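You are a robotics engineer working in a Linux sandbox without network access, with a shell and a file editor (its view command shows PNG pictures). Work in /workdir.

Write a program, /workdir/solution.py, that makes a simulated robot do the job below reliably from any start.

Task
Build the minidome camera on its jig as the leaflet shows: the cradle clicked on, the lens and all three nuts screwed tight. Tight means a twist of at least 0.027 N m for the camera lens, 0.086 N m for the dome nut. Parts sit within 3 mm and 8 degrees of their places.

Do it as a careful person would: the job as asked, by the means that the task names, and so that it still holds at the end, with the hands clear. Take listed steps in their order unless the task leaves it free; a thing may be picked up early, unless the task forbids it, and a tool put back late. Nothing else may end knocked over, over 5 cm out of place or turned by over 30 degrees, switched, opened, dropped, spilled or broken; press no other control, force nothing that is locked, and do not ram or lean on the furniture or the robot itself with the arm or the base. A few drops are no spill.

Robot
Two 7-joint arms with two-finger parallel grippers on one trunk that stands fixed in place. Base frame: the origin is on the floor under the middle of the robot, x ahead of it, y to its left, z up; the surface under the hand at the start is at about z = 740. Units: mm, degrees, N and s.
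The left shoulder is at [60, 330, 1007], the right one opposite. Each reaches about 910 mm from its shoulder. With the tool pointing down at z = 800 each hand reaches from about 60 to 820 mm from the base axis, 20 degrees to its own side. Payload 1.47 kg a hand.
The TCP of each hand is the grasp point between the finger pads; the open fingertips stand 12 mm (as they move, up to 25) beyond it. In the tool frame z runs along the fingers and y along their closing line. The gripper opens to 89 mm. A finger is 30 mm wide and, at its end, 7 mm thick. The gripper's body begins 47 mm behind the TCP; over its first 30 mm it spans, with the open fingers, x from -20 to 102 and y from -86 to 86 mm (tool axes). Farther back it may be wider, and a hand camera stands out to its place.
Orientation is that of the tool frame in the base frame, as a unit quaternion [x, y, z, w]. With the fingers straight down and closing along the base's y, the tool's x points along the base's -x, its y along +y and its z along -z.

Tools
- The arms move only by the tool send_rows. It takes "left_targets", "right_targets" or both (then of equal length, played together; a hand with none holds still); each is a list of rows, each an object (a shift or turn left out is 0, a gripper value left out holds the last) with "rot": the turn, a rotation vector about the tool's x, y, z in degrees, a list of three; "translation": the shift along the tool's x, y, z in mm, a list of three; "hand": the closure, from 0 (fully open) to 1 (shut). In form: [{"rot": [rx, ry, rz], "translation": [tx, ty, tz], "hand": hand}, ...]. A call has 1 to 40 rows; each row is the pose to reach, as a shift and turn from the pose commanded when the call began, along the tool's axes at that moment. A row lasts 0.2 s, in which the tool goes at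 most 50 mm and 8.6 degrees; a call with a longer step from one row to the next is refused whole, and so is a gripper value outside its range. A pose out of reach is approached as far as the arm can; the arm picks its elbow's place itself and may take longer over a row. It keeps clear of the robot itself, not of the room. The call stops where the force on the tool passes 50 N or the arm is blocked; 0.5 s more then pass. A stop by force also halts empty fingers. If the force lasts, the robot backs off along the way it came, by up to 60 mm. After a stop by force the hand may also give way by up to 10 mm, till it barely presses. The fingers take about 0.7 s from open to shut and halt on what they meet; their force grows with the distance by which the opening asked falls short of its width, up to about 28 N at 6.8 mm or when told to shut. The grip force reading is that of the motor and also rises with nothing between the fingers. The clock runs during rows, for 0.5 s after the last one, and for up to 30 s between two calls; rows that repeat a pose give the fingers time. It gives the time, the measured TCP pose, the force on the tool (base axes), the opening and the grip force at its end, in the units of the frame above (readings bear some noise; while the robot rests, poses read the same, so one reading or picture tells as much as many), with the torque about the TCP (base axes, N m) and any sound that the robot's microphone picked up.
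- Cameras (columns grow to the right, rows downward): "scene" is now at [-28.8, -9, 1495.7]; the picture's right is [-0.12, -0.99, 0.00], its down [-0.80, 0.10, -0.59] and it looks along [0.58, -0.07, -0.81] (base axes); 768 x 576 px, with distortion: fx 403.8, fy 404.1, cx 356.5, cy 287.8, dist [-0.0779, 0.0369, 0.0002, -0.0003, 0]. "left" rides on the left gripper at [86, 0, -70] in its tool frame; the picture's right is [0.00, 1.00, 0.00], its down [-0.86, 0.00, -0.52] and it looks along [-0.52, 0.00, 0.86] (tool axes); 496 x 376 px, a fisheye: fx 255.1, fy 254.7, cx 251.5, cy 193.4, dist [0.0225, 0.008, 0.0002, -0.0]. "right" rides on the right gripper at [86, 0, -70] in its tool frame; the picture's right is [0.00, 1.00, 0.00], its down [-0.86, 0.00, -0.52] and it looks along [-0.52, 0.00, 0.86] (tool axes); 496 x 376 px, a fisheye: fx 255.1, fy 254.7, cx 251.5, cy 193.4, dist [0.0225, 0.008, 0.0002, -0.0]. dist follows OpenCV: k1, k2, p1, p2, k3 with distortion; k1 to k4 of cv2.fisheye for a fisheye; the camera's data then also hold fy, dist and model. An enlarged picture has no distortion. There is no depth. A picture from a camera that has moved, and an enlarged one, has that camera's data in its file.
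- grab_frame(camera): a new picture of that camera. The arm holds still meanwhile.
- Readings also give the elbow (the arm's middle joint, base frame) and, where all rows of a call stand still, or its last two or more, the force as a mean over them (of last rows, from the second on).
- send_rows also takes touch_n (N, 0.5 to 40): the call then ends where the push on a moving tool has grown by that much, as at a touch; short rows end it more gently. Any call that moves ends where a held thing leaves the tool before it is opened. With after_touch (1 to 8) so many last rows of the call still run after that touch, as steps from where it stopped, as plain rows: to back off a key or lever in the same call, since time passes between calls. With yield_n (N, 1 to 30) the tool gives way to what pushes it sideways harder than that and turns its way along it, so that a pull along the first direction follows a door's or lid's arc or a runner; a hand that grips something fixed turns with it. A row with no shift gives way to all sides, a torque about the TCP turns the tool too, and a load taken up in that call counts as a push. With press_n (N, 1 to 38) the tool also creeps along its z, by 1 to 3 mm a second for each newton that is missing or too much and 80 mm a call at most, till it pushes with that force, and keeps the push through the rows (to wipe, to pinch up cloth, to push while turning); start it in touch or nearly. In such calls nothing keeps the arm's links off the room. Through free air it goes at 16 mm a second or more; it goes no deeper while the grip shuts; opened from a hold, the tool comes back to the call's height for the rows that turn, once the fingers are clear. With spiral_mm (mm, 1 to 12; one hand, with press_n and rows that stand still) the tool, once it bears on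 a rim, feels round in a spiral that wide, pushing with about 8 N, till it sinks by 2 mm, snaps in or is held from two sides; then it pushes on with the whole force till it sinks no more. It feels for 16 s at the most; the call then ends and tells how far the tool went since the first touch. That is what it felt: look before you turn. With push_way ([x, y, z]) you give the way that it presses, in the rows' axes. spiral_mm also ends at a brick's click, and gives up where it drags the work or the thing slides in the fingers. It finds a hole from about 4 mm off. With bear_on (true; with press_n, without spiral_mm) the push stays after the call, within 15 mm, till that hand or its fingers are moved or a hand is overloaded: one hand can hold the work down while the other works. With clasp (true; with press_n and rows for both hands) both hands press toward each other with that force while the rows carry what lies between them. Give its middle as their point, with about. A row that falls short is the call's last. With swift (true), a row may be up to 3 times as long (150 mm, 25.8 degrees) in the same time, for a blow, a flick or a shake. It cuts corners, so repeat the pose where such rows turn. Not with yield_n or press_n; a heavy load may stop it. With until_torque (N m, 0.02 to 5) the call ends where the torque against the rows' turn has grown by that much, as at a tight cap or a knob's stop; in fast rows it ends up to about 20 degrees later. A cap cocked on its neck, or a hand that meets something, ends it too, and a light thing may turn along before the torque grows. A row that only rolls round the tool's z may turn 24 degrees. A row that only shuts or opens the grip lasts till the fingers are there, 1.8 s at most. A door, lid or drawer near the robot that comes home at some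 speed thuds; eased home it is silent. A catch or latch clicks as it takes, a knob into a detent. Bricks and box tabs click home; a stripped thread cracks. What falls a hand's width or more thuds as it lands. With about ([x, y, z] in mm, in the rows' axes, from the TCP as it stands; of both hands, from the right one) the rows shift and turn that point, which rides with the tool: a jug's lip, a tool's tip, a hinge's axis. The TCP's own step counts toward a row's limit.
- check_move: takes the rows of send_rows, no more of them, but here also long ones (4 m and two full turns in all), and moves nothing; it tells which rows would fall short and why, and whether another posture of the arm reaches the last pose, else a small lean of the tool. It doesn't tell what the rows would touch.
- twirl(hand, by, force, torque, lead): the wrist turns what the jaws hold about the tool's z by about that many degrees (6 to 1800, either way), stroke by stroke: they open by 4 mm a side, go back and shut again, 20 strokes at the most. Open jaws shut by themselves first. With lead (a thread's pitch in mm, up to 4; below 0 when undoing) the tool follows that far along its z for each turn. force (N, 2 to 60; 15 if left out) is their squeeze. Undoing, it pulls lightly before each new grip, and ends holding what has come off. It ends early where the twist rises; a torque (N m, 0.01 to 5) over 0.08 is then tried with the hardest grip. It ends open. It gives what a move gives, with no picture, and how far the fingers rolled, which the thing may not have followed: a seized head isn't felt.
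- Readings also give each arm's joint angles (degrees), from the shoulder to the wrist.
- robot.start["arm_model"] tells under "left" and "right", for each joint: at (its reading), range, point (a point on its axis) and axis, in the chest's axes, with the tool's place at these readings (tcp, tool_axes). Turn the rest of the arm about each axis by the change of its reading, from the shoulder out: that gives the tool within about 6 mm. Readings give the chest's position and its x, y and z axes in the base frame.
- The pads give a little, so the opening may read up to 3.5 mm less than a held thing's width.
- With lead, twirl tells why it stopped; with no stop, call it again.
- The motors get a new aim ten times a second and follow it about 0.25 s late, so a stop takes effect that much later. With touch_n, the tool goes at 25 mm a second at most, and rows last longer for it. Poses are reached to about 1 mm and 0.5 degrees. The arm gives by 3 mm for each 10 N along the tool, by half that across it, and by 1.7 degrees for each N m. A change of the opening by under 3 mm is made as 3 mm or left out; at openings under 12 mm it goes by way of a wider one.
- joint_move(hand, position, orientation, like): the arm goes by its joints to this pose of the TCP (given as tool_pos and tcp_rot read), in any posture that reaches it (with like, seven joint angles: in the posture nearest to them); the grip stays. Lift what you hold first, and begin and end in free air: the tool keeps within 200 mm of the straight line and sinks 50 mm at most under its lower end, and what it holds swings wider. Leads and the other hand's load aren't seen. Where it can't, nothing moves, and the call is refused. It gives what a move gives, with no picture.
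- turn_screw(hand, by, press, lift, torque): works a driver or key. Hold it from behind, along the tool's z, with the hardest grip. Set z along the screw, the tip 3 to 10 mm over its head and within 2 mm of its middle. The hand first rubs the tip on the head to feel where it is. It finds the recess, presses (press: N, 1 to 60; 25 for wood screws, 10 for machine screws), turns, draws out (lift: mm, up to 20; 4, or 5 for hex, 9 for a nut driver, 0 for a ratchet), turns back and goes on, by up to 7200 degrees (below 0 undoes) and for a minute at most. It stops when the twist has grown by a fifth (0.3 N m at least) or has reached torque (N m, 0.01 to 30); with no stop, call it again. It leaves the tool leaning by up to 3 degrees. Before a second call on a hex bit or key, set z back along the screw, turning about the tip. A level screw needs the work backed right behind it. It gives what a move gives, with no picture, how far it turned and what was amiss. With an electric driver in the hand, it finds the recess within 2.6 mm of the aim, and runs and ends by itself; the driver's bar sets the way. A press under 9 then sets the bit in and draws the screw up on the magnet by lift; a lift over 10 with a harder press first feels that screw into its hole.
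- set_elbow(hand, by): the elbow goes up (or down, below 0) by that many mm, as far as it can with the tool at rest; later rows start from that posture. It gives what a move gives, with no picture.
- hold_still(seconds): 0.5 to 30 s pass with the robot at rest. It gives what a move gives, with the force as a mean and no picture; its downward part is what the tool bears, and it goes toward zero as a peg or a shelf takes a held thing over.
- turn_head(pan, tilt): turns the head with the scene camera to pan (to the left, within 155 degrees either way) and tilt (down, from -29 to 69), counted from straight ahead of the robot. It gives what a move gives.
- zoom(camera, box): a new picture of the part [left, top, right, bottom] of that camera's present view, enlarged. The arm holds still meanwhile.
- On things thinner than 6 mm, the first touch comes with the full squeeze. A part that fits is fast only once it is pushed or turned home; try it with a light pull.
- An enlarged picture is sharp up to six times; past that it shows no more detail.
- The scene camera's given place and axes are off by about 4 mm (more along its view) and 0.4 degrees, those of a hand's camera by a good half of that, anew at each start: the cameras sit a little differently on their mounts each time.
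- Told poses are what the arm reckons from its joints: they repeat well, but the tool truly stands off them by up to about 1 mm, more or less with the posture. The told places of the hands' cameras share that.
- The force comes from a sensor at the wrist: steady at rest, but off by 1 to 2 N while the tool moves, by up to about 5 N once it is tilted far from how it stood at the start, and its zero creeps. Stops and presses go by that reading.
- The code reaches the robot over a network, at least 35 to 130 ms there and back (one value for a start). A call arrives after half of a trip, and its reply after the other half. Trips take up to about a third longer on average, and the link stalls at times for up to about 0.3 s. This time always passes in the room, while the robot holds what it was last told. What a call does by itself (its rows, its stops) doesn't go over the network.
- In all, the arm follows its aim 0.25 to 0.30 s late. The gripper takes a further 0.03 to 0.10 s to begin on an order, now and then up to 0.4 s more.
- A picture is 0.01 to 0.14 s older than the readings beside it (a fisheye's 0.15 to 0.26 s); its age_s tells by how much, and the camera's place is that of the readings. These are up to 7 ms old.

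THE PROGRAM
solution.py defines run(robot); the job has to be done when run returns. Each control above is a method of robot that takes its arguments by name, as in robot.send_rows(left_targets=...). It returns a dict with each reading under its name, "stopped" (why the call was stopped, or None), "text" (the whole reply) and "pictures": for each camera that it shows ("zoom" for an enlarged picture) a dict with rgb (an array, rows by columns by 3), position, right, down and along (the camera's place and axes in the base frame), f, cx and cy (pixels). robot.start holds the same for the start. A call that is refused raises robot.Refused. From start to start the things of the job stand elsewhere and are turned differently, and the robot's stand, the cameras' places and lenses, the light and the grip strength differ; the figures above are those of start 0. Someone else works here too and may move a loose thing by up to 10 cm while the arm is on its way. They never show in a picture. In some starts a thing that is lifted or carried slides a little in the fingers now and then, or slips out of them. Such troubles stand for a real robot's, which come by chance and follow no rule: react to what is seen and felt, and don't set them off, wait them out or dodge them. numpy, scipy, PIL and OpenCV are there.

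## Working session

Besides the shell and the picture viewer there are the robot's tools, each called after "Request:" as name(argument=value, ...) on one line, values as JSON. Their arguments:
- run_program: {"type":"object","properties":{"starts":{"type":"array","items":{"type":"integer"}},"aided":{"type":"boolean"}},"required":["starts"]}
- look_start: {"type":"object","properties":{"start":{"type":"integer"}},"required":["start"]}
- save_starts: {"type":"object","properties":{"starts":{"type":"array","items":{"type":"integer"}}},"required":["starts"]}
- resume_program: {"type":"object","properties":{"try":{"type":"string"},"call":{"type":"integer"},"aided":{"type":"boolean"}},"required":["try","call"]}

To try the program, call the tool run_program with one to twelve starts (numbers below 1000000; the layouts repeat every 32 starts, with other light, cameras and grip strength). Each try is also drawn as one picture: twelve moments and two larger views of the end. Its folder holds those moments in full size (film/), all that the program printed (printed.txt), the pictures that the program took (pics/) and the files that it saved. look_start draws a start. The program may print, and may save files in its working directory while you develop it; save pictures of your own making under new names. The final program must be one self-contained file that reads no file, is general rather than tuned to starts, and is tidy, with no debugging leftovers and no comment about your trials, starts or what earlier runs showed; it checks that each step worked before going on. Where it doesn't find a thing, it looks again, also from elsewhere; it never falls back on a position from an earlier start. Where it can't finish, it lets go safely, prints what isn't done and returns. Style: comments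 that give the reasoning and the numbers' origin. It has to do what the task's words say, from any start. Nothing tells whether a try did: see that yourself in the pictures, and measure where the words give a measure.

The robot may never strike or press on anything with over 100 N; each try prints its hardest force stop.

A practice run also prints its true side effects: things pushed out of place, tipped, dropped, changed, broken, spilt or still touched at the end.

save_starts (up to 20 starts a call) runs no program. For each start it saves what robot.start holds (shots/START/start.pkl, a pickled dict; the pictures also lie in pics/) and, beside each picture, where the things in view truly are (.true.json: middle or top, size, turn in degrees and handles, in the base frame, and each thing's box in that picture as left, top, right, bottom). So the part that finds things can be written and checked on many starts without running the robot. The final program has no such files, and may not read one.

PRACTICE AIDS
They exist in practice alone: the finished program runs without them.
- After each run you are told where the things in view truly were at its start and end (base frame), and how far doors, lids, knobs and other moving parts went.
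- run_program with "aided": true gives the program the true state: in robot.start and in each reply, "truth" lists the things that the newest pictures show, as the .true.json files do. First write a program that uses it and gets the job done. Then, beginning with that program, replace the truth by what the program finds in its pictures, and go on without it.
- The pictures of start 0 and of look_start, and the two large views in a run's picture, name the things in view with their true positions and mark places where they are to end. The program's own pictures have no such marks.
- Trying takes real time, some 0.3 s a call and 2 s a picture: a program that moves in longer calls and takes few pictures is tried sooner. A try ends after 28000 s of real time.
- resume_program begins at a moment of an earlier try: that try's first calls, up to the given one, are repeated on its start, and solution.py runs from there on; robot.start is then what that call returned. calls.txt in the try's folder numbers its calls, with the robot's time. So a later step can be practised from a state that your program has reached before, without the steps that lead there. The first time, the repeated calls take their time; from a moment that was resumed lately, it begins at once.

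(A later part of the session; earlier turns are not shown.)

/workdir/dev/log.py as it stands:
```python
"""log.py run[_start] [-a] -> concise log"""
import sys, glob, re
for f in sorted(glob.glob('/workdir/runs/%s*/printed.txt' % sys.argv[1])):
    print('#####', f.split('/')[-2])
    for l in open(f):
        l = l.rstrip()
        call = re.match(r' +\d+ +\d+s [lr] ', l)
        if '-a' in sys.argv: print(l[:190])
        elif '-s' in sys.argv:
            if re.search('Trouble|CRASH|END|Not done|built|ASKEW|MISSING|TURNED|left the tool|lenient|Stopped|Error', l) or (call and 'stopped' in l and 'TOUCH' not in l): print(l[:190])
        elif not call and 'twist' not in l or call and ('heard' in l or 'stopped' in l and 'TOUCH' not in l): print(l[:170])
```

```bash
cd /workdir && python3 dev/log.py 029_start13 -a | grep -vE 'twist' | sed -n '/mount base/,/mount board/p' | cut -c1-150
```

```text
== mount base after call 33 t 60 real 69
   plan right tilt 0 0.1s yaw -107 -> 0 goal [ 645.91 -138.59  752.  ] [ 29.   2.  -0. 134.  -0.  44. -44.]
   34    62s l joint_move  dq 1 -> [349.7, 330.3, 1179.8] F[0.4, -0.3, 0.1] Tz0.000 w20.5/0
   35    64s r joint_move  dq 3 -> [440.7, -122.8, 860.1] F[-0.2, -0.1, 0.3] Tz-0.010 w19.5/0
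   36    65s r 1 rows hand 0.00  -> [440.9, -122.8, 860.5] F[0.1, 0.1, -0.1] Tz-0.010 w88.3/0
      see 37 base loose ok [ 445.99 -118.68  740.  ] moved [4.37 0.34 0.   0.03] | L 0.86 z-0.4 F 0.86 z-0.1 l0.6 | 0.7s
   38    67s r 4 rows  -> [444.8, -122.9, 793.8] F[0.2, -0.2, -0.2] Tz-0.010 w88.3/0
      see 39 base loose ok [ 445.61 -119.45  740.  ] moved [-0.38 -0.77  0.    0.06] | L 0.86 z-0.0 F 0.86 z+0.2 l0.5 | 0.6s
   40    69s r 1 rows  -> [444.9, -123.8, 788.4] F[0.2, -0.2, 0.2] Tz-0.010 w88.3/0
   41    71s r 9 rows {'touch_n': 6} -> [444.1, -123.5, 760.0] F[0.0, -0.1, 0.1] Tz-0.010 w88.3/0
   42    73s r 3 rows hand 1.00  -> [444.1, -123.4, 760.4] F[-0.4, 0.0, 0.2] Tz-0.010 w83.8/27
   43    77s r 19 rows  -> [647.2, -138.5, 801.7] F[-0.1, -0.5, 0.1] Tz-0.010 w0.0/22 stopped in row 16 (right hand): the held thing left the tool; th
Trouble: stopped in row 16 (right hand): the held thing left the tool; the commanded pose is now the measured one
   44    78s r 1 rows hand 0.93  -> [647.3, -138.7, 801.4] F[0.1, 0.0, 0.0] Tz0.000 w6.1/0
   45    79s r 2 rows  -> [647.3, -138.5, 865.5] F[0.2, 0.2, -0.5] Tz-0.010 w6.1/0
   46    81s r joint_move  dq 1 -> [349.8, -304.7, 1180.3] F[0.1, 0.0, 0.0] Tz-0.010 w6.1/0
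   47    82s r turn_head {'pan': -8.0, 'tilt': 50} -> [350.2, -304.5, 1180.2] F[0.1, -0.1, 0.1] Tz-0.010 w6.1/0
   stock cover(473,-500) ring(748,53) board(639,149) ir(598,-418) nut(771,-550) nut(718,-282) nut(584,-261) cradle(785,256) block(656,13) hood(663,-34
   57    94s r joint_move  dq 2 -> [563.6, -121.1, 882.5] F[1.0, -0.3, 0.1] Tz0.000 w6.1/0
   58    95s r 1 rows hand 0.00  -> [563.5, -121.1, 882.2] F[0.2, -0.2, -0.1] Tz0.000 w89.0/0
      see 59 base loose ok ASKEW 14.9 [ 575.04 -119.9   752.89] moved [11.6   1.41  0.89  3.57] | L 0.51 z-1.7 F 0.53 z-3.2 l2.2 S 0.84 z+1.0 l14.9 | 
   plan right tilt 0 0.0s yaw 163 -> 163 goal [ 460. -120.  740.] [ 26.  10.  -2. 126. -10.  30.  49.]
   60   105s r joint_move  dq 3 -> [548.2, -123.6, 870.6] F[0.5, 0.2, 0.0] Tz-0.010 w89.0/0
   61   106s r 1 rows hand 0.00  -> [548.1, -123.5, 870.5] F[0.7, 0.4, -0.1] Tz-0.020 w89.0/0
      see 62 base loose ok ASKEW 15.9 [ 576.37 -120.34  753.53] moved [ 1.33 -0.44  0.64  0.05] | L 0.87 z-0.1 F 0.88 z+0.5 l1.1 | 0.8s
   63   108s r 4 rows  -> [565.7, -122.0, 806.0] F[0.5, 0.1, 0.2] Tz-0.010 w89.0/0
      see 64 base loose ok ASKEW 15.9 [ 575.59 -120.29  753.53] moved [-0.78  0.05 -0.   -0.05] | L 0.88 z-0.2 F 0.88 z-0.2 l0.0 | 0.7s
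   65   110s r 1 rows  -> [565.9, -122.1, 801.4] F[0.4, 0.1, 0.2] Tz-0.010 w89.0/0
   66   112s r 8 rows {'touch_n': 6} -> [574.3, -122.1, 774.5] F[0.3, 0.3, 0.1] Tz-0.020 w89.0/0
   67   112s r 1 rows hand 0.03  -> [574.3, -122.1, 774.5] F[0.3, 0.1, 0.0] Tz-0.010 w85.8/0
   68   114s r 4 rows {'touch_n': 3} -> [574.6, -122.0, 771.2] F[0.5, 0.0, 0.2] Tz-0.010 w85.8/0
   69   116s r 3 rows hand 1.00  -> [574.6, -121.9, 771.5] F[0.3, 0.0, 0.1] Tz-0.010 w83.8/27
   70   116s r 1 rows  -> [574.6, -121.9, 771.5] F[0.4, -0.2, 0.3] Tz0.000 w83.8/28
   71   118s r 8 rows  -> [468.0, -121.3, 782.8] F[0.3, -0.4, -0.2] Tz-0.010 w8.3/3 stopped in row 5 (right hand): the held thing left the tool; the c
Trouble: stopped in row 5 (right hand): the held thing left the tool; the commanded pose is now the measured one
   72   119s r 1 rows hand 0.84  -> [467.9, -121.0, 783.0] F[0.3, -0.1, 0.1] Tz-0.010 w14.1/0
   73   120s r 2 rows  -> [467.7, -121.3, 865.1] F[0.3, -0.2, 0.1] Tz0.000 w14.1/0
   74   124s r joint_move  dq 1 -> [350.2, -305.0, 1179.7] F[0.4, -0.1, 0.1] Tz-0.010 w14.1/0
   75   125s r turn_head {'pan': -8.0, 'tilt': 50} -> [350.2, -304.9, 1179.9] F[0.2, 0.0, -0.1] Tz-0.010 w14.1/0
   stock base(549,-117) cover(473,-500) ring(748,53) board(639,149) ir(598,-418) nut(771,-550) nut(718,-282) nut(584,-261) cradle(785,256) block(656,1
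   plan left tilt 50 0.0s yaw 164 -> 164 goal [ 460. -120.  740.] [  46.   24.    4.  119. -107.   27.  131.]
   85   137s l joint_move  dq 1 -> [479.1, -97.2, 830.4] F[-0.1, -0.2, 0.0] Tz-0.030 w20.5/0
   86   139s l 1 rows hand 0.00  -> [479.0, -97.3, 830.4] F[0.0, -0.1, 0.3] Tz-0.040 w89.0/0
      see 87 base loose ok ASKEW 10.0 [ 551.71 -116.35  748.52] moved [3.15 0.93 8.52 0.16] | L 0.47 z+2.7 F 0.48 z+3.3 l2.0 S 0.91 z+8.7 l10.0 | 6.1s
   88   146s l 1 rows  -> [479.0, -96.6, 863.9] F[0.1, 0.2, 0.4] Tz-0.080 w89.0/0
   plan right tilt 0 0.0s yaw -16 -> -16 goal [ 460. -120.  740.] [  26.   11.   -1.  124.   -6.   36. -134.]
   89   149s l joint_move  dq 1 -> [349.5, 330.1, 1179.7] F[-0.1, 0.0, 0.0] Tz0.000 w89.0/0
   90   151s r joint_move  dq 0 -> [534.1, -117.6, 867.8] F[0.3, 0.0, 0.2] Tz0.000 w14.1/0
   91   153s r 1 rows hand 0.00  -> [534.9, -117.9, 868.0] F[0.5, 0.1, 0.0] Tz-0.010 w89.0/0
      see 92 base loose ok ASKEW 9.5 [ 551.43 -117.18  747.93] moved [-0.28 -0.83 -0.59 -0.21] | L 0.86 z-0.4 F 0.85 z-0.2 l0.6 | 0.8s
   93   155s r 4 rows  -> [546.8, -118.5, 801.6] F[0.3, 0.0, 0.0] Tz-0.010 w89.0/0
      see 94 base loose ok ASKEW 9.5 [ 552.45 -117.28  747.88] moved [ 1.02 -0.1  -0.05  0.06] | L 0.85 z+0.5 F 0.85 z+0.5 l0.0 | 0.9s
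   95   157s r 1 rows  -> [548.8, -119.0, 796.2] F[0.2, 0.1, 0.2] Tz-0.010 w89.0/0
   96   159s r 9 rows {'touch_n': 6} -> [553.1, -118.5, 768.6] F[0.4, 0.2, 0.1] Tz-0.020 w89.0/0
   97   160s r 1 rows hand 0.03  -> [553.1, -118.4, 768.7] F[0.4, 0.2, -0.1] Tz-0.020 w89.0/0
   98   162s r 4 rows {'touch_n': 3} -> [553.1, -118.4, 765.5] F[0.4, 0.2, 0.2] Tz-0.010 w89.0/0
   99   163s r 3 rows hand 1.00  -> [553.0, -118.4, 765.6] F[-0.3, -0.2, 0.7] Tz-0.020 w83.8/28
  100   164s r 1 rows  -> [553.0, -118.4, 765.6] F[-0.6, -0.2, 1.1] Tz-0.020 w83.8/28
  101   166s r 7 rows  -> [463.7, -121.4, 767.1] F[0.2, 0.0, -1.6] Tz-0.010 w83.8/27
  102   169s r 10 rows {'touch_n': 4.0} -> [463.8, -121.2, 756.9] F[0.4, -0.1, -1.6] Tz-0.010 w83.8/27 stopped in row 10 (right hand): TOUCH
  103   170s r 3 rows {'touch_n': 4.0} -> [464.5, -120.8, 756.9] F[0.0, 0.1, 0.1] Tz0.000 w83.8/27 stopped in row 3 (right hand): TOUCH
  104   171s r 3 rows {'touch_n': 4.0} -> [464.2, -121.0, 757.1] F[0.2, 0.2, -1.6] Tz-0.010 w83.8/28 stopped in row 3 (right hand): TOUCH
      lowered to -0.3
  105   172s r 1 rows hand 0.00  -> [464.8, -120.7, 757.1] F[0.2, 0.1, 0.1] Tz-0.010 w89.0/0
  106   174s r 5 rows  -> [464.3, -120.1, 797.1] F[0.1, -0.1, 0.1] Tz-0.010 w89.0/0
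  107   175s r 2 rows  -> [463.5, -120.6, 865.0] F[0.1, 0.0, -0.5] Tz-0.020 w89.0/0
   plan right tilt 0 0.0s yaw -16 -> 0 goal [ 645.91 -138.59  752.  ] [  27.    6.   -0.  129.   -0.   45. -137.]
  108   176s r joint_move  dq 4 -> [464.7, -121.5, 861.0] F[0.2, -0.1, 0.1] Tz-0.010 w89.0/0
  109   177s r 1 rows hand 0.00  -> [463.6, -121.0, 861.1] F[0.2, -0.2, 0.1] Tz-0.010 w89.0/0
      see 110 base loose ok [ 459.99 -119.46  740.  ] moved [-0.01  0.54  0.   -0.01] | L 0.87 z-0.0 F 0.86 z+0.3 l0.5 | 0.9s
  111   179s r 4 rows  -> [464.0, -120.5, 794.3] F[0.2, 0.0, 0.2] Tz-0.010 w89.0/0
      see 112 base loose ok [ 460.6  -119.65  740.  ] moved [ 0.61 -0.19  0.   -0.01] | L 0.86 z+0.2 F 0.87 z+0.4 l0.4 | 0.8s
  113   181s r 1 rows  -> [464.6, -121.2, 788.6] F[0.1, -0.4, -0.4] Tz-0.010 w89.0/0
  114   183s r 8 rows {'touch_n': 6} -> [464.6, -121.0, 760.4] F[0.2, -0.2, 0.2] Tz0.000 w89.0/0
  115   185s r 3 rows hand 1.00  -> [464.7, -120.9, 760.7] F[-0.6, -0.6, 1.3] Tz-0.010 w83.8/27
  116   188s r 11 rows  -> [650.1, -138.8, 796.3] F[0.2, 0.0, -1.8] Tz-0.010 w83.8/27
      see 117 base held ok [ 646.1  -138.88  775.58] moved [ 0.19 -0.02  0.    0.01] | L 0.81 z+0.0 F 0.82 z+0.2 l0.6 | 0.8s
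      sight 117 jig [ 650.79 -138.89  752.  ] moved [ 2.53 -0.3   0.  ] rise 0.84 sup 0.66
  118   190s r 3 rows  -> [652.8, -139.2, 786.2] F[0.2, 0.1, -1.6] Tz-0.010 w83.8/27
  119   193s r 9 rows {'touch_n': 4.0} -> [652.7, -139.4, 773.5] F[0.0, 0.0, -1.6] Tz-0.010 w83.8/27
      lowered to 0.8
  120   194s r 1 rows hand 0.00  -> [652.8, -139.3, 773.8] F[-0.1, -0.1, -0.1] Tz-0.010 w89.0/0
  121   195s r 5 rows  -> [652.8, -138.8, 813.7] F[0.2, 0.1, -0.2] Tz-0.020 w89.0/0
      see 122 base set ok [ 648.47 -139.38  752.  ] moved [ 0.03 -0.5   0.    0.15] | L 0.84 z-0.1 F 0.85 z+0.2 l0.5 | 0.8s
  123   197s r 2 rows  -> [652.5, -138.8, 864.6] F[-0.2, 0.2, -0.2] Tz-0.010 w89.0/0
== mount ring after call 123 t 197 real 208
   plan left tilt 8 0.1s yaw 105 -> 120 goal [ 648.47 -139.38  764.  ] [ 20.  50.   1.  58.   6.  67. -56.]
  124   200s r joint_move  dq 1 -> [349.9, -305.3, 1180.2] F[0.2, 0.0, 0.2] Tz-0.010 w89.0/0
  125   204s l joint_move  dq 2 -> [708.7, 55.6, 877.8] F[0.3, -0.2, 0.2] Tz-0.010 w89.0/0
  126   205s l 1 rows hand 0.76  -> [708.7, 55.6, 877.6] F[0.3, -0.2, 0.2] Tz-0.010 w21.8/0
      see 127 ring loose ok [748.46  52.34 752.  ] moved [ 0.43 -0.41  0.    0.  ] | L 0.83 z+0.6 F 0.87 z-0.1 l1.4 | 0.2s
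  128   207s l 4 rows  -> [712.6, 43.3, 790.0] F[0.2, -0.1, 0.2] Tz-0.010 w21.8/0
      see 129 ring loose ok [748.31  52.79 752.  ] moved [-0.16  0.45  0.    0.  ] | L 0.75 z+1.2 F 0.84 z+1.0 l0.8 | 0.1s
  130   208s l 1 rows  -> [712.3, 43.3, 784.5] F[0.3, -0.2, 0.2] Tz-0.010 w21.8/0
  131   209s l 3 rows {'touch_n': 6} -> [713.0, 42.4, 778.1] F[0.1, 0.1, 0.1] Tz-0.010 w21.8/0
  132   212s l 3 rows hand 1.00  -> [713.1, 42.0, 779.0] F[-0.3, -0.7, 1.6] Tz-0.030 w5.1/27
  133   215s l 11 rows  -> [617.1, -159.1, 808.6] F[0.3, 0.1, 0.2] Tz-0.010 w5.1/26
      see 134 ring held ok ASKEW 2.6 [ 647.43 -134.27  781.5 ] moved [-1.2   5.17 -0.3  -3.44] | L 0.33 z+0.2 F 0.34 z+1.4 l2.2 S 0.88 z+0.9 l2.8 | 0.
      sight 134 base [ 648.37 -138.02  752.  ] moved [-0.1   1.36 -0.02] rise 0.88 sup 0.84
  135   217s l 3 rows  -> [618.6, -162.7, 798.1] F[0.1, 0.6, -0.6] Tz0.000 w5.1/27
  136   218s l 4 rows {'touch_n': 4.0} -> [619.3, -162.8, 794.3] F[0.7, 0.2, 0.1] Tz0.000 w5.1/26
      lowered to 2.7
  137   219s l 1 rows hand 0.76  -> [619.0, -161.9, 793.7] F[-0.8, 3.7, 0.9] Tz-0.040 w21.8/0
  138   221s l 4 rows  -> [618.7, -163.5, 812.9] F[0.2, -0.2, 0.0] Tz-0.010 w22.1/0
      see 139 ring set ok [ 648.45 -137.29  764.  ] moved [0.09 0.73 0.   0.  ] | L 0.80 z+1.1 F 0.75 z+0.7 l0.4 | 0.2s
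  140   222s l 2 rows  -> [618.9, -163.1, 864.2] F[0.3, 0.0, 0.1] Tz-0.010 w22.1/0
== mount board after call 140 t 222 real 233
```

```bash
cd /workdir && cat > solution.py <<'E'
import numpy as np
def run(robot):
    def show(tag, o):
        print(tag, o['right_tool_pos'], o['right_force'], o['right_ft_torque'], o['right_width'], o['stopped']); return o
    for i in range(3): show('hold', robot.hold_still(seconds=2))
    for i in range(4):
        rows = [{'rot': [0, 0, a]} for a in (4, 8, 4, 0, -4, -8, -4, 0, 0)]
        o = show('twist', robot.send_rows(right_targets=rows))
        if o['stopped']: break
    robot.zoom(camera='right', box=[150, 100, 350, 300])
E
```

```text
(no output)
```

Request:
resume_program(try="029_start5", call=48)

```text
start 5: the program ran to its end; ended at 84 s after 5 calls; force stops 0; side effects: none; picture: runs/030_start5/film.png
truly, at the start (base frame, mm): dome base middle [503.0, 317.0, 756.0], turned -5.0 degrees; blue sealing ring middle [748.0, 101.0, 754.0], turned -90.0 degrees; camera board middle [665.0, -66.0, 758.0], turned -120.0 degrees; sensor block middle [379.0, 78.0, 750.0], turned -92.0 degrees; infrared ring middle [677.0, -370.0, 744.0], turned 120.0 degrees; lens hood middle [456.0, -346.0, 745.0], turned 19.0 degrees; dome cover middle [689.0, -269.0, 768.0], turned -88.0 degrees; sensor cradle middle [622.0, 160.0, 749.0], turned 160.0 degrees; camera lens middle [427.0, -297.0, 749.0], turned -110.0 degrees; dome nut middle [593.0, -443.0, 747.0], turned 131.0 degrees; dome nut middle [769.0, -81.0, 747.0], turned -152.0 degrees; dome nut middle [804.0, -173.0, 747.0], turned -64.0 degrees; yellow network plug middle [661.0, 376.0, 746.0], turned -90.0 degrees
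truly, at the end (base frame, mm): dome base middle [503.0, 317.0, 756.0], turned -5.0 degrees; blue sealing ring middle [748.0, 101.0, 754.0], turned -90.0 degrees; camera board middle [663.0, -67.0, 759.0], turned -121.0 degrees; sensor block middle [379.0, 78.0, 750.0], turned -92.0 degrees; infrared ring middle [677.0, -370.0, 744.0], turned 120.0 degrees; lens hood middle [456.0, -346.0, 745.0], turned 19.0 degrees; dome cover middle [689.0, -269.0, 768.0], turned -88.0 degrees; sensor cradle middle [622.0, 160.0, 749.0], turned 160.0 degrees; camera lens middle [427.0, -297.0, 749.0], turned -110.0 degrees; dome nut middle [593.0, -443.0, 747.0], turned 131.0 degrees; dome nut middle [769.0, -81.0, 747.0], turned -152.0 degrees; dome nut middle [804.0, -173.0, 747.0], turned -64.0 degrees; leaflet middle [945.0, -89.0, 873.0], turned -90.0 degrees; gel crimp carton middle [993.0, 201.0, 757.0], turned -92.0 degrees; dome screw carton middle [988.0, -364.0, 777.0], turned -87.0 degrees; drying sachet carton middle [878.0, -464.0, 757.0], turned -152.0 degrees
hold [659.7, -72.5, 784.4] [17.4, 10.5, 0.1] [0.2, -0.34, -0.09] 14.0 None
hold [659.1, -73.2, 785.2] [14.7, 8.9, 0.1] [0.18, -0.35, -0.1] 14.0 None
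hold [658.0, -74.3, 786.3] [11.5, 5.9, -1.5] [0.18, -0.22, -0.13] 14.0 None
twist [656.6, -76.5, 790.9] [0.1, -0.5, 0.9] [0.09, 0.01, 0.01] 0.0 stopped in row 8 (right hand): the held thing left the tool; the commanded pose is now the measured one
```

```bash
cd /workdir && cat > solution.py <<'E'
import numpy as np
def run(robot):
    def show(tag, o):
        print(tag, o['right_tool_pos'], o['right_force'], o['right_ft_torque'], o['right_width'], o['stopped']); return o
    show('down', robot.send_rows(right_targets=[{'translation': [0, 0, z]} for z in (1.5, 3, 4.5, 4.5)], touch_n=3))
    show('grip', robot.send_rows(right_targets=[{'hand': 1}] * 2))
    for i in range(5):
        o = show('drag', robot.send_rows(right_targets=[{'translation': [-1.3 * k, 0.7 * k, 0.2 * k]} for k in (1, 2, 3, 3)]))
        if o['stopped']: break
    robot.zoom(camera='right', box=[150, 100, 350, 300])
E
```

```text
(no output)
```

Request:
resume_program(try="029_start5", call=46)

```text
start 5: the program ran to its end; ended at 80 s after 8 calls; force stops 0; side effects: md board is still touched; picture: runs/031_start5/film.png
truly, at the start (base frame, mm): dome base middle [503.0, 317.0, 756.0], turned -5.0 degrees; blue sealing ring middle [748.0, 101.0, 754.0], turned -90.0 degrees; camera board middle [665.0, -66.0, 758.0], turned -120.0 degrees; sensor block middle [379.0, 78.0, 750.0], turned -92.0 degrees; infrared ring middle [677.0, -370.0, 744.0], turned 120.0 degrees; lens hood middle [456.0, -346.0, 745.0], turned 19.0 degrees; dome cover middle [689.0, -269.0, 768.0], turned -88.0 degrees; sensor cradle middle [622.0, 160.0, 749.0], turned 160.0 degrees; camera lens middle [427.0, -297.0, 749.0], turned -110.0 degrees; dome nut middle [593.0, -443.0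, 747.0], turned 131.0 degrees; dome nut middle [769.0, -81.0, 747.0], turned -152.0 degrees; dome nut middle [804.0, -173.0, 747.0], turned -64.0 degrees; yellow network plug middle [661.0, 376.0, 746.0], turned -90.0 degrees
truly, at the end (base frame, mm): dome base middle [503.0, 317.0, 756.0], turned -5.0 degrees; blue sealing ring middle [748.0, 101.0, 754.0], turned -90.0 degrees; camera board middle [665.0, -66.0, 758.0], turned -119.0 degrees; sensor block middle [379.0, 78.0, 750.0], turned -92.0 degrees; infrared ring middle [677.0, -370.0, 744.0], turned 120.0 degrees; lens hood middle [456.0, -346.0, 745.0], turned 19.0 degrees; dome cover middle [689.0, -269.0, 768.0], turned -88.0 degrees; sensor cradle middle [622.0, 160.0, 749.0], turned 160.0 degrees; camera lens middle [427.0, -297.0, 749.0], turned -110.0 degrees; dome nut middle [593.0, -443.0, 747.0], turned 131.0 degrees; dome nut middle [769.0, -81.0, 747.0], turned -152.0 degrees; dome nut middle [804.0, -173.0, 747.0], turned -64.0 degrees; leaflet middle [945.0, -89.0, 873.0], turned -90.0 degrees; gel crimp carton middle [993.0, 201.0, 757.0], turned -92.0 degrees; dome screw carton middle [988.0, -364.0, 777.0], turned -87.0 degrees; drying sachet carton middle [878.0, -464.0, 757.0], turned -152.0 degrees
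down [661.6, -70.6, 779.9] [-0.4, -0.1, 2.2] [-0.02, 0.02, 0.01] 15.7 None
grip [661.5, -70.4, 780.0] [-1.4, -0.6, 3.5] [0.02, 0.08, -0.01] 14.0 None
drag [661.4, -70.6, 779.9] [4.2, 5.5, 0.2] [-0.01, 0.02, -0.05] 14.0 None
drag [661.4, -70.8, 779.8] [7.0, 11.5, 0.1] [0.06, -0.05, -0.05] 14.0 None
drag [661.3, -71.0, 779.8] [7.3, 15.9, 0.2] [0.03, -0.15, 0.0] 14.0 None
drag [661.4, -71.5, 780.0] [9.9, 20.1, 0.3] [0.26, -0.23, 0.03] 14.0 None
drag [661.1, -72.0, 780.4] [12.6, 24.4, 0.4] [0.45, -0.09, -0.13] 14.0 None
```

```bash
cd /workdir && cat > solution.py <<'E'
import numpy as np
def run(robot):
    def show(tag, o):
        print(tag, o['right_tool_pos'], o['right_force'], o['right_ft_torque'], o['right_width'], o['stopped']); return o
    show('down', robot.send_rows(right_targets=[{'translation': [0, 0, z]} for z in (1.5, 3, 4.5, 4.5)], touch_n=3))
    show('grip', robot.send_rows(right_targets=[{'hand': 1}] * 2))
    for i in range(6):
        o = show('lever', robot.send_rows(right_targets=[{'rot': [0, -1.5 * k, 0], 'translation': [-0.5 * k, 0, -0.3 * k]} for k in (1, 2, 3, 3)], about=[29, 0, 28]))
        if o['stopped']: break
    robot.zoom(camera='right', box=[150, 100, 350, 300])
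E
```

```text
(no output)
```

Request:
resume_program(try="029_start5", call=46)

```text
start 5: the program ran to its end; ended at 81 s after 9 calls; force stops 0; side effects: md board is still touched; picture: runs/032_start5/film.png
truly, at the start (base frame, mm): dome base middle [503.0, 317.0, 756.0], turned -5.0 degrees; blue sealing ring middle [748.0, 101.0, 754.0], turned -90.0 degrees; camera board middle [665.0, -66.0, 758.0], turned -120.0 degrees; sensor block middle [379.0, 78.0, 750.0], turned -92.0 degrees; infrared ring middle [677.0, -370.0, 744.0], turned 120.0 degrees; lens hood middle [456.0, -346.0, 745.0], turned 19.0 degrees; dome cover middle [689.0, -269.0, 768.0], turned -88.0 degrees; sensor cradle middle [622.0, 160.0, 749.0], turned 160.0 degrees; camera lens middle [427.0, -297.0, 749.0], turned -110.0 degrees; dome nut middle [593.0, -443.0, 747.0], turned 131.0 degrees; dome nut middle [769.0, -81.0, 747.0], turned -152.0 degrees; dome nut middle [804.0, -173.0, 747.0], turned -64.0 degrees; yellow network plug middle [661.0, 376.0, 746.0], turned -90.0 degrees
truly, at the end (base frame, mm): dome base middle [503.0, 317.0, 756.0], turned -5.0 degrees; blue sealing ring middle [748.0, 101.0, 754.0], turned -90.0 degrees; camera board middle [664.0, -66.0, 759.0], turned -120.0 degrees; sensor block middle [379.0, 78.0, 750.0], turned -92.0 degrees; infrared ring middle [677.0, -370.0, 744.0], turned 120.0 degrees; dome cover middle [689.0, -269.0, 768.0], turned -88.0 degrees; sensor cradle middle [622.0, 160.0, 749.0], turned 160.0 degrees; dome nut middle [769.0, -81.0, 747.0], turned -152.0 degrees; dome nut middle [804.0, -173.0, 747.0], turned -64.0 degrees; leaflet middle [945.0, -89.0, 873.0], turned -90.0 degrees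; gel crimp carton middle [993.0, 201.0, 757.0], turned -92.0 degrees; dome screw carton middle [988.0, -364.0, 777.0], turned -87.0 degrees; yellow network plug middle [661.0, 376.0, 746.0], turned -90.0 degrees
down [661.6, -70.6, 779.9] [-0.4, -0.1, 2.2] [-0.02, 0.02, 0.01] 15.7 None
grip [661.5, -70.4, 780.0] [-1.4, -0.6, 3.5] [0.02, 0.08, -0.01] 14.0 None
lever [662.6, -69.1, 780.8] [2.9, 2.0, -2.9] [0.27, -0.04, -0.04] 14.0 None
lever [663.3, -67.5, 781.8] [6.7, 3.3, -6.4] [0.18, -0.19, -0.08] 14.0 None
lever [664.4, -65.8, 782.7] [7.9, 4.1, -8.7] [0.11, -0.23, 0.03] 14.0 None
lever [664.1, -65.5, 783.3] [14.8, 6.8, -12.2] [0.15, -0.27, 0.01] 14.0 None
lever [663.7, -65.6, 783.7] [19.7, 9.3, -11.6] [0.28, -0.4, -0.09] 14.0 None
lever [663.0, -66.5, 784.7] [20.7, 8.6, -12.4] [0.25, -0.49, -0.05] 14.0 None
```

```bash
cd /workdir && cat > solution.py <<'E'
import numpy as np
def run(robot):
    def show(tag, o):
        print(tag, o['right_tool_pos'], o['right_force'], o['right_ft_torque'], o['right_width'], o['stopped']); return o
    show('down', robot.send_rows(right_targets=[{'translation': [0, 0, z]} for z in (1.5, 3, 4.5, 4.5)], touch_n=3))
    show('grip', robot.send_rows(right_targets=[{'hand': 1}] * 2))
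    show('drag', robot.send_rows(right_targets=[{'translation': [-3 * k, 0, 0]} for k in (1, 2, 3, 3)]))
    for a in (6, -12, 14, -16, 16, -8):
        o = show('twist', robot.send_rows(right_targets=[{'rot': [0, 0, a * k / 2]} for k in (1, 2, 2)], about=[8, 0, 25]))
        if o['stopped']: break
    for a in (10, -20, 22, -24, 12):
        o = show('side', robot.send_rows(right_targets=[{'translation': [0, a * k / 2, 0]} for k in (1, 2, 2)]))
        if o['stopped']: break
    robot.zoom(camera='right', box=[150, 100, 350, 300])
E
```

```text
(no output)
```

Request:
resume_program(try="029_start5", call=46)

```text
start 5: the program ran to its end; ended at 88 s after 15 calls; force stops 0; side effects: md board is still touched; picture: runs/033_start5/film.png
truly, at the start (base frame, mm): dome base middle [503.0, 317.0, 756.0], turned -5.0 degrees; blue sealing ring middle [748.0, 101.0, 754.0], turned -90.0 degrees; camera board middle [665.0, -66.0, 758.0], turned -120.0 degrees; sensor block middle [379.0, 78.0, 750.0], turned -92.0 degrees; infrared ring middle [677.0, -370.0, 744.0], turned 120.0 degrees; lens hood middle [456.0, -346.0, 745.0], turned 19.0 degrees; dome cover middle [689.0, -269.0, 768.0], turned -88.0 degrees; sensor cradle middle [622.0, 160.0, 749.0], turned 160.0 degrees; camera lens middle [427.0, -297.0, 749.0], turned -110.0 degrees; dome nut middle [593.0, -443.0, 747.0], turned 131.0 degrees; dome nut middle [769.0, -81.0, 747.0], turned -152.0 degrees; dome nut middle [804.0, -173.0, 747.0], turned -64.0 degrees; yellow network plug middle [661.0, 376.0, 746.0], turned -90.0 degrees
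truly, at the end (base frame, mm): dome base middle [503.0, 317.0, 756.0], turned -5.0 degrees; blue sealing ring middle [748.0, 101.0, 754.0], turned -90.0 degrees; camera board middle [665.0, -66.0, 759.0], turned -120.0 degrees; sensor block middle [379.0, 78.0, 750.0], turned -92.0 degrees; infrared ring middle [677.0, -370.0, 744.0], turned 120.0 degrees; lens hood middle [456.0, -346.0, 745.0], turned 19.0 degrees; dome cover middle [689.0, -269.0, 768.0], turned -88.0 degrees; sensor cradle middle [622.0, 160.0, 749.0], turned 160.0 degrees; camera lens middle [427.0, -297.0, 749.0], turned -110.0 degrees; dome nut middle [769.0, -81.0, 747.0], turned -152.0 degrees; dome nut middle [804.0, -173.0, 747.0], turned -64.0 degrees; leaflet middle [945.0, -89.0, 873.0], turned -90.0 degrees; gel crimp carton middle [993.0, 201.0, 757.0], turned -92.0 degrees; drying sachet carton middle [878.0, -464.0, 757.0], turned -152.0 degrees
down [661.6, -70.6, 779.9] [-0.4, -0.1, 2.2] [-0.02, 0.02, 0.01] 15.7 None
grip [661.5, -70.4, 780.0] [-1.4, -0.6, 3.5] [0.02, 0.08, -0.01] 14.0 None
drag [661.1, -70.7, 779.8] [15.7, 12.0, -0.1] [0.08, -0.08, -0.1] 14.0 None
twist [660.1, -71.0, 780.4] [13.8, 9.9, 0.1] [0.13, -0.16, 0.36] 15.1 None
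twist [661.1, -72.9, 780.7] [8.3, 7.7, 0.2] [0.21, -0.2, -0.35] 15.1 None
twist [658.2, -73.3, 780.9] [6.9, 6.4, -0.3] [0.09, -0.12, 0.27] 15.1 None
twist [659.6, -76.2, 781.2] [4.4, 4.2, 2.2] [0.05, -0.19, -0.28] 15.1 None
twist [656.0, -76.1, 781.0] [1.3, 2.1, 3.1] [0.26, 0.08, 0.19] 14.8 None
twist [657.2, -77.9, 781.0] [0.6, 2.1, 1.9] [0.04, -0.06, -0.09] 14.0 None
side [657.9, -78.0, 780.9] [-16.9, 1.9, 9.6] [0.1, 0.1, 0.14] 14.0 None
side [656.7, -77.8, 781.1] [16.6, 1.7, -0.2] [-0.12, -0.34, -0.13] 14.0 None
side [657.8, -78.2, 780.9] [-18.6, 3.2, 9.4] [0.03, 0.24, 0.15] 14.0 None
side [656.7, -77.7, 780.9] [19.5, 0.8, 0.0] [-0.12, -0.36, -0.09] 14.0 None
side [657.2, -78.0, 781.0] [1.3, 2.2, 1.8] [0.03, -0.15, -0.03] 14.0 None
```

```bash
cd /workdir && cat > solution.py <<'E'
import numpy as np
def run(robot):
    def show(tag, o):
        print(tag, o['right_tool_pos'], o['right_force'], o['right_ft_torque'], o['right_width'], o['stopped']); return o
    show('down', robot.send_rows(right_targets=[{'translation': [0, 0, z]} for z in (1.5, 3, 4.5, 4.5)], touch_n=3))
    show('grip', robot.send_rows(right_targets=[{'hand': 1}] * 2))
    for i in range(8):
        o = show('lift', robot.send_rows(right_targets=[{'translation': [-0.6 * k, 0, -1.0 * k]} for k in (1, 2, 3, 3)]))
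        if o['stopped']: break
    robot.zoom(camera='right', box=[150, 100, 350, 300])
E
```

```text
(no output)
```

Request:
resume_program(try="029_start5", call=46)

```text
start 5: the program ran to its end; ended at 81 s after 9 calls; force stops 0; side effects: none; picture: runs/034_start5/film.png
truly, at the start (base frame, mm): dome base middle [503.0, 317.0, 756.0], turned -5.0 degrees; blue sealing ring middle [748.0, 101.0, 754.0], turned -90.0 degrees; camera board middle [665.0, -66.0, 758.0], turned -120.0 degrees; sensor block middle [379.0, 78.0, 750.0], turned -92.0 degrees; infrared ring middle [677.0, -370.0, 744.0], turned 120.0 degrees; lens hood middle [456.0, -346.0, 745.0], turned 19.0 degrees; dome cover middle [689.0, -269.0, 768.0], turned -88.0 degrees; sensor cradle middle [622.0, 160.0, 749.0], turned 160.0 degrees; camera lens middle [427.0, -297.0, 749.0], turned -110.0 degrees; dome nut middle [593.0, -443.0, 747.0], turned 131.0 degrees; dome nut middle [769.0, -81.0, 747.0], turned -152.0 degrees; dome nut middle [804.0, -173.0, 747.0], turned -64.0 degrees; yellow network plug middle [661.0, 376.0, 746.0], turned -90.0 degrees
truly, at the end (base frame, mm): dome base middle [503.0, 317.0, 756.0], turned -5.0 degrees; blue sealing ring middle [748.0, 101.0, 754.0], turned -90.0 degrees; camera board middle [664.0, -66.0, 759.0], turned -120.0 degrees; sensor block middle [379.0, 78.0, 750.0], turned -92.0 degrees; infrared ring middle [677.0, -370.0, 744.0], turned 120.0 degrees; lens hood middle [456.0, -346.0, 745.0], turned 19.0 degrees; dome cover middle [689.0, -269.0, 768.0], turned -88.0 degrees; sensor cradle middle [622.0, 160.0, 749.0], turned 160.0 degrees; camera lens middle [427.0, -297.0, 749.0], turned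 -110.0 degrees; dome nut middle [769.0, -81.0, 747.0], turned -152.0 degrees; dome nut middle [804.0, -173.0, 747.0], turned -64.0 degrees; leaflet middle [945.0, -89.0, 873.0], turned -90.0 degrees; gel crimp carton middle [993.0, 201.0, 757.0], turned -92.0 degrees; drying sachet carton middle [878.0, -464.0, 757.0], turned -152.0 degrees
down [661.6, -70.6, 779.9] [-0.4, -0.1, 2.2] [-0.02, 0.02, 0.01] 15.7 None
grip [661.5, -70.4, 780.0] [-1.4, -0.6, 3.5] [0.02, 0.08, -0.01] 14.0 None
lift [661.4, -70.4, 779.9] [5.8, 2.9, -3.7] [-0.02, 0.0, 0.01] 14.0 None
lift [661.3, -70.5, 780.0] [10.9, 7.0, -9.7] [0.0, -0.11, -0.08] 14.0 None
lift [661.2, -70.5, 780.1] [14.7, 9.7, -14.7] [-0.01, -0.22, -0.08] 14.0 None
lift [659.8, -73.1, 783.8] [13.2, 7.6, -13.9] [0.09, -0.25, -0.05] 14.0 None
lift [658.9, -74.3, 785.7] [12.7, 8.3, -14.5] [0.13, -0.24, -0.06] 14.0 None
lift [656.6, -77.8, 796.6] [0.0, -0.1, 0.5] [0.01, 0.02, -0.01] 0.0 stopped in row 2 (right hand): the held thing left the tool; the commanded pose is now the measured one
```

```bash
cd /workdir && cat > solution.py <<'E'
import numpy as np
def run(robot):
    def show(tag, o):
        print(tag, o['right_tool_pos'], o['right_force'], o['right_ft_torque'], o['right_width'], o['stopped']); return o
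    show('down', robot.send_rows(right_targets=[{'translation': [0, 0, z]} for z in (1.5, 3, 4.5, 4.5)], touch_n=3))
    show('grip', robot.send_rows(right_targets=[{'hand': 1}] * 2))
    for i in range(9):
        o = show('drag', robot.send_rows(right_targets=[{'translation': [-0.8 * k, 1.2 * k, -0.15 * k]} for k in (1, 2, 3, 3)]))
        if o['stopped']: break
    robot.zoom(camera='right', box=[150, 100, 350, 300])
E
```

```text
(no output)
```

Request:
resume_program(try="029_start5", call=46)

```text
start 5: the program ran to its end; ended at 86 s after 12 calls; force stops 0; side effects: md board is still touched; picture: runs/035_start5/film.png
truly, at the start (base frame, mm): dome base middle [503.0, 317.0, 756.0], turned -5.0 degrees; blue sealing ring middle [748.0, 101.0, 754.0], turned -90.0 degrees; camera board middle [665.0, -66.0, 758.0], turned -120.0 degrees; sensor block middle [379.0, 78.0, 750.0], turned -92.0 degrees; infrared ring middle [677.0, -370.0, 744.0], turned 120.0 degrees; lens hood middle [456.0, -346.0, 745.0], turned 19.0 degrees; dome cover middle [689.0, -269.0, 768.0], turned -88.0 degrees; sensor cradle middle [622.0, 160.0, 749.0], turned 160.0 degrees; camera lens middle [427.0, -297.0, 749.0], turned -110.0 degrees; dome nut middle [593.0, -443.0, 747.0], turned 131.0 degrees; dome nut middle [769.0, -81.0, 747.0], turned -152.0 degrees; dome nut middle [804.0, -173.0, 747.0], turned -64.0 degrees; yellow network plug middle [661.0, 376.0, 746.0], turned -90.0 degrees
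truly, at the end (base frame, mm): dome base middle [503.0, 317.0, 756.0], turned -5.0 degrees; blue sealing ring middle [748.0, 101.0, 754.0], turned -90.0 degrees; camera board middle [666.0, -67.0, 759.0], turned -117.0 degrees; sensor block middle [379.0, 78.0, 750.0], turned -92.0 degrees; infrared ring middle [677.0, -370.0, 744.0], turned 120.0 degrees; lens hood middle [456.0, -346.0, 745.0], turned 19.0 degrees; dome cover middle [689.0, -269.0, 768.0], turned -88.0 degrees; sensor cradle middle [622.0, 160.0, 749.0], turned 160.0 degrees; camera lens middle [427.0, -297.0, 749.0], turned -110.0 degrees; dome nut middle [769.0, -81.0, 747.0], turned -152.0 degrees; dome nut middle [804.0, -173.0, 747.0], turned -64.0 degrees; leaflet middle [945.0, -89.0, 873.0], turned -90.0 degrees; gel crimp carton middle [993.0, 201.0, 757.0], turned -92.0 degrees; drying sachet carton middle [878.0, -464.0, 757.0], turned -152.0 degrees
down [661.6, -70.6, 779.9] [-0.4, -0.1, 2.2] [-0.02, 0.02, 0.01] 15.7 None
grip [661.5, -70.4, 780.0] [-1.4, -0.6, 3.5] [0.02, 0.08, -0.01] 14.0 None
drag [661.6, -70.5, 779.9] [-1.3, 3.3, 1.2] [-0.02, -0.01, -0.01] 14.0 None
drag [661.8, -70.7, 779.9] [-4.5, 6.8, 1.8] [0.02, -0.03, 0.02] 14.0 None
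drag [661.9, -70.8, 779.9] [-5.2, 10.3, 0.6] [0.01, -0.02, 0.07] 14.0 None
drag [662.1, -71.0, 779.8] [-4.8, 14.8, -1.5] [0.07, 0.02, 0.09] 14.0 None
drag [662.6, -71.1, 780.1] [-8.9, 17.4, -0.2] [0.09, 0.01, 0.12] 14.0 None
drag [662.9, -71.4, 780.2] [-9.2, 20.6, -1.7] [0.18, 0.07, 0.24] 14.0 None
drag [662.9, -72.2, 780.3] [-12.2, 24.8, -0.8] [0.27, 0.07, 0.16] 14.0 None
drag [663.1, -72.6, 780.5] [-12.7, 27.9, -2.6] [0.34, 0.06, 0.24] 14.0 None
drag [663.0, -74.1, 781.2] [-17.8, 27.3, -0.6] [0.52, 0.43, 0.26] 14.4 None
```

```bash
cd /workdir && cat > solution.py <<'E'
import numpy as np
def run(robot):
    def show(tag, o):
        print(tag, o['right_tool_pos'], o['right_force'], o['right_ft_torque'], o['right_width'], o['stopped']); return o
    show('down', robot.send_rows(right_targets=[{'translation': [0, 0, z]} for z in (1.5, 3, 4.5, 4.5)], touch_n=3))
    show('grip', robot.send_rows(right_targets=[{'hand': 1}] * 2))
    for i in range(7):
        o = show('drag', robot.send_rows(right_targets=[{'translation': [-1.0 * k, 0, 0.8 * k]} for k in (1, 2, 3, 3)]))
        if o['stopped']: break
    for i in range(3): show('hold', robot.hold_still(seconds=3))
    robot.zoom(camera='right', box=[150, 100, 350, 300])
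E
```

```text
(no output)
```

Request:
resume_program(try="029_start5", call=46)

```text
start 5: the program ran to its end; ended at 94 s after 13 calls; force stops 0; side effects: md board is still touched; picture: runs/036_start5/film.png
truly, at the start (base frame, mm): dome base middle [503.0, 317.0, 756.0], turned -5.0 degrees; blue sealing ring middle [748.0, 101.0, 754.0], turned -90.0 degrees; camera board middle [665.0, -66.0, 758.0], turned -120.0 degrees; sensor block middle [379.0, 78.0, 750.0], turned -92.0 degrees; infrared ring middle [677.0, -370.0, 744.0], turned 120.0 degrees; lens hood middle [456.0, -346.0, 745.0], turned 19.0 degrees; dome cover middle [689.0, -269.0, 768.0], turned -88.0 degrees; sensor cradle middle [622.0, 160.0, 749.0], turned 160.0 degrees; camera lens middle [427.0, -297.0, 749.0], turned -110.0 degrees; dome nut middle [593.0, -443.0, 747.0], turned 131.0 degrees; dome nut middle [769.0, -81.0, 747.0], turned -152.0 degrees; dome nut middle [804.0, -173.0, 747.0], turned -64.0 degrees; yellow network plug middle [661.0, 376.0, 746.0], turned -90.0 degrees
truly, at the end (base frame, mm): dome base middle [503.0, 317.0, 756.0], turned -5.0 degrees; blue sealing ring middle [748.0, 101.0, 754.0], turned -90.0 degrees; camera board middle [663.0, -68.0, 759.0], turned -120.0 degrees; sensor block middle [379.0, 78.0, 750.0], turned -92.0 degrees; infrared ring middle [677.0, -370.0, 744.0], turned 120.0 degrees; lens hood middle [456.0, -346.0, 745.0], turned 19.0 degrees; dome cover middle [689.0, -269.0, 768.0], turned -88.0 degrees; sensor cradle middle [622.0, 160.0, 749.0], turned 160.0 degrees; camera lens middle [427.0, -297.0, 749.0], turned -110.0 degrees; dome nut middle [769.0, -81.0, 747.0], turned -152.0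 degrees; dome nut middle [804.0, -173.0, 747.0], turned -64.0 degrees; leaflet middle [945.0, -89.0, 873.0], turned -90.0 degrees; gel crimp carton middle [993.0, 201.0, 757.0], turned -92.0 degrees; drying sachet carton middle [878.0, -464.0, 757.0], turned -152.0 degrees
down [661.6, -70.6, 779.9] [-0.4, -0.1, 2.2] [-0.02, 0.02, 0.01] 15.7 None
grip [661.5, -70.4, 780.0] [-1.4, -0.6, 3.5] [0.02, 0.08, -0.01] 14.0 None
drag [661.4, -70.6, 779.8] [3.5, 3.5, 3.0] [0.01, 0.08, -0.04] 14.0 None
drag [661.2, -70.7, 779.8] [6.8, 7.1, 3.4] [0.02, -0.02, -0.07] 14.0 None
drag [661.1, -70.8, 779.7] [9.7, 10.4, 4.6] [0.04, 0.0, -0.09] 14.0 None
drag [661.1, -71.1, 779.8] [12.3, 12.2, 5.2] [0.14, -0.22, 0.0] 14.0 None
drag [660.8, -71.5, 779.8] [14.3, 14.7, 7.4] [0.33, 0.06, -0.18] 14.0 None
drag [660.5, -72.0, 780.2] [17.3, 17.9, 7.8] [0.48, 0.07, -0.27] 14.0 None
drag [660.3, -72.5, 780.2] [16.1, 18.0, 10.7] [0.59, -0.29, -0.13] 14.0 None
hold [659.4, -72.9, 780.5] [17.5, 19.2, 10.1] [0.26, -0.05, -0.14] 14.0 None
hold [659.1, -73.2, 780.6] [17.0, 19.0, 10.9] [0.16, 0.05, -0.15] 14.0 None
hold [659.1, -73.5, 780.9] [16.1, 18.4, 11.5] [0.11, 0.12, -0.14] 14.0 None
```

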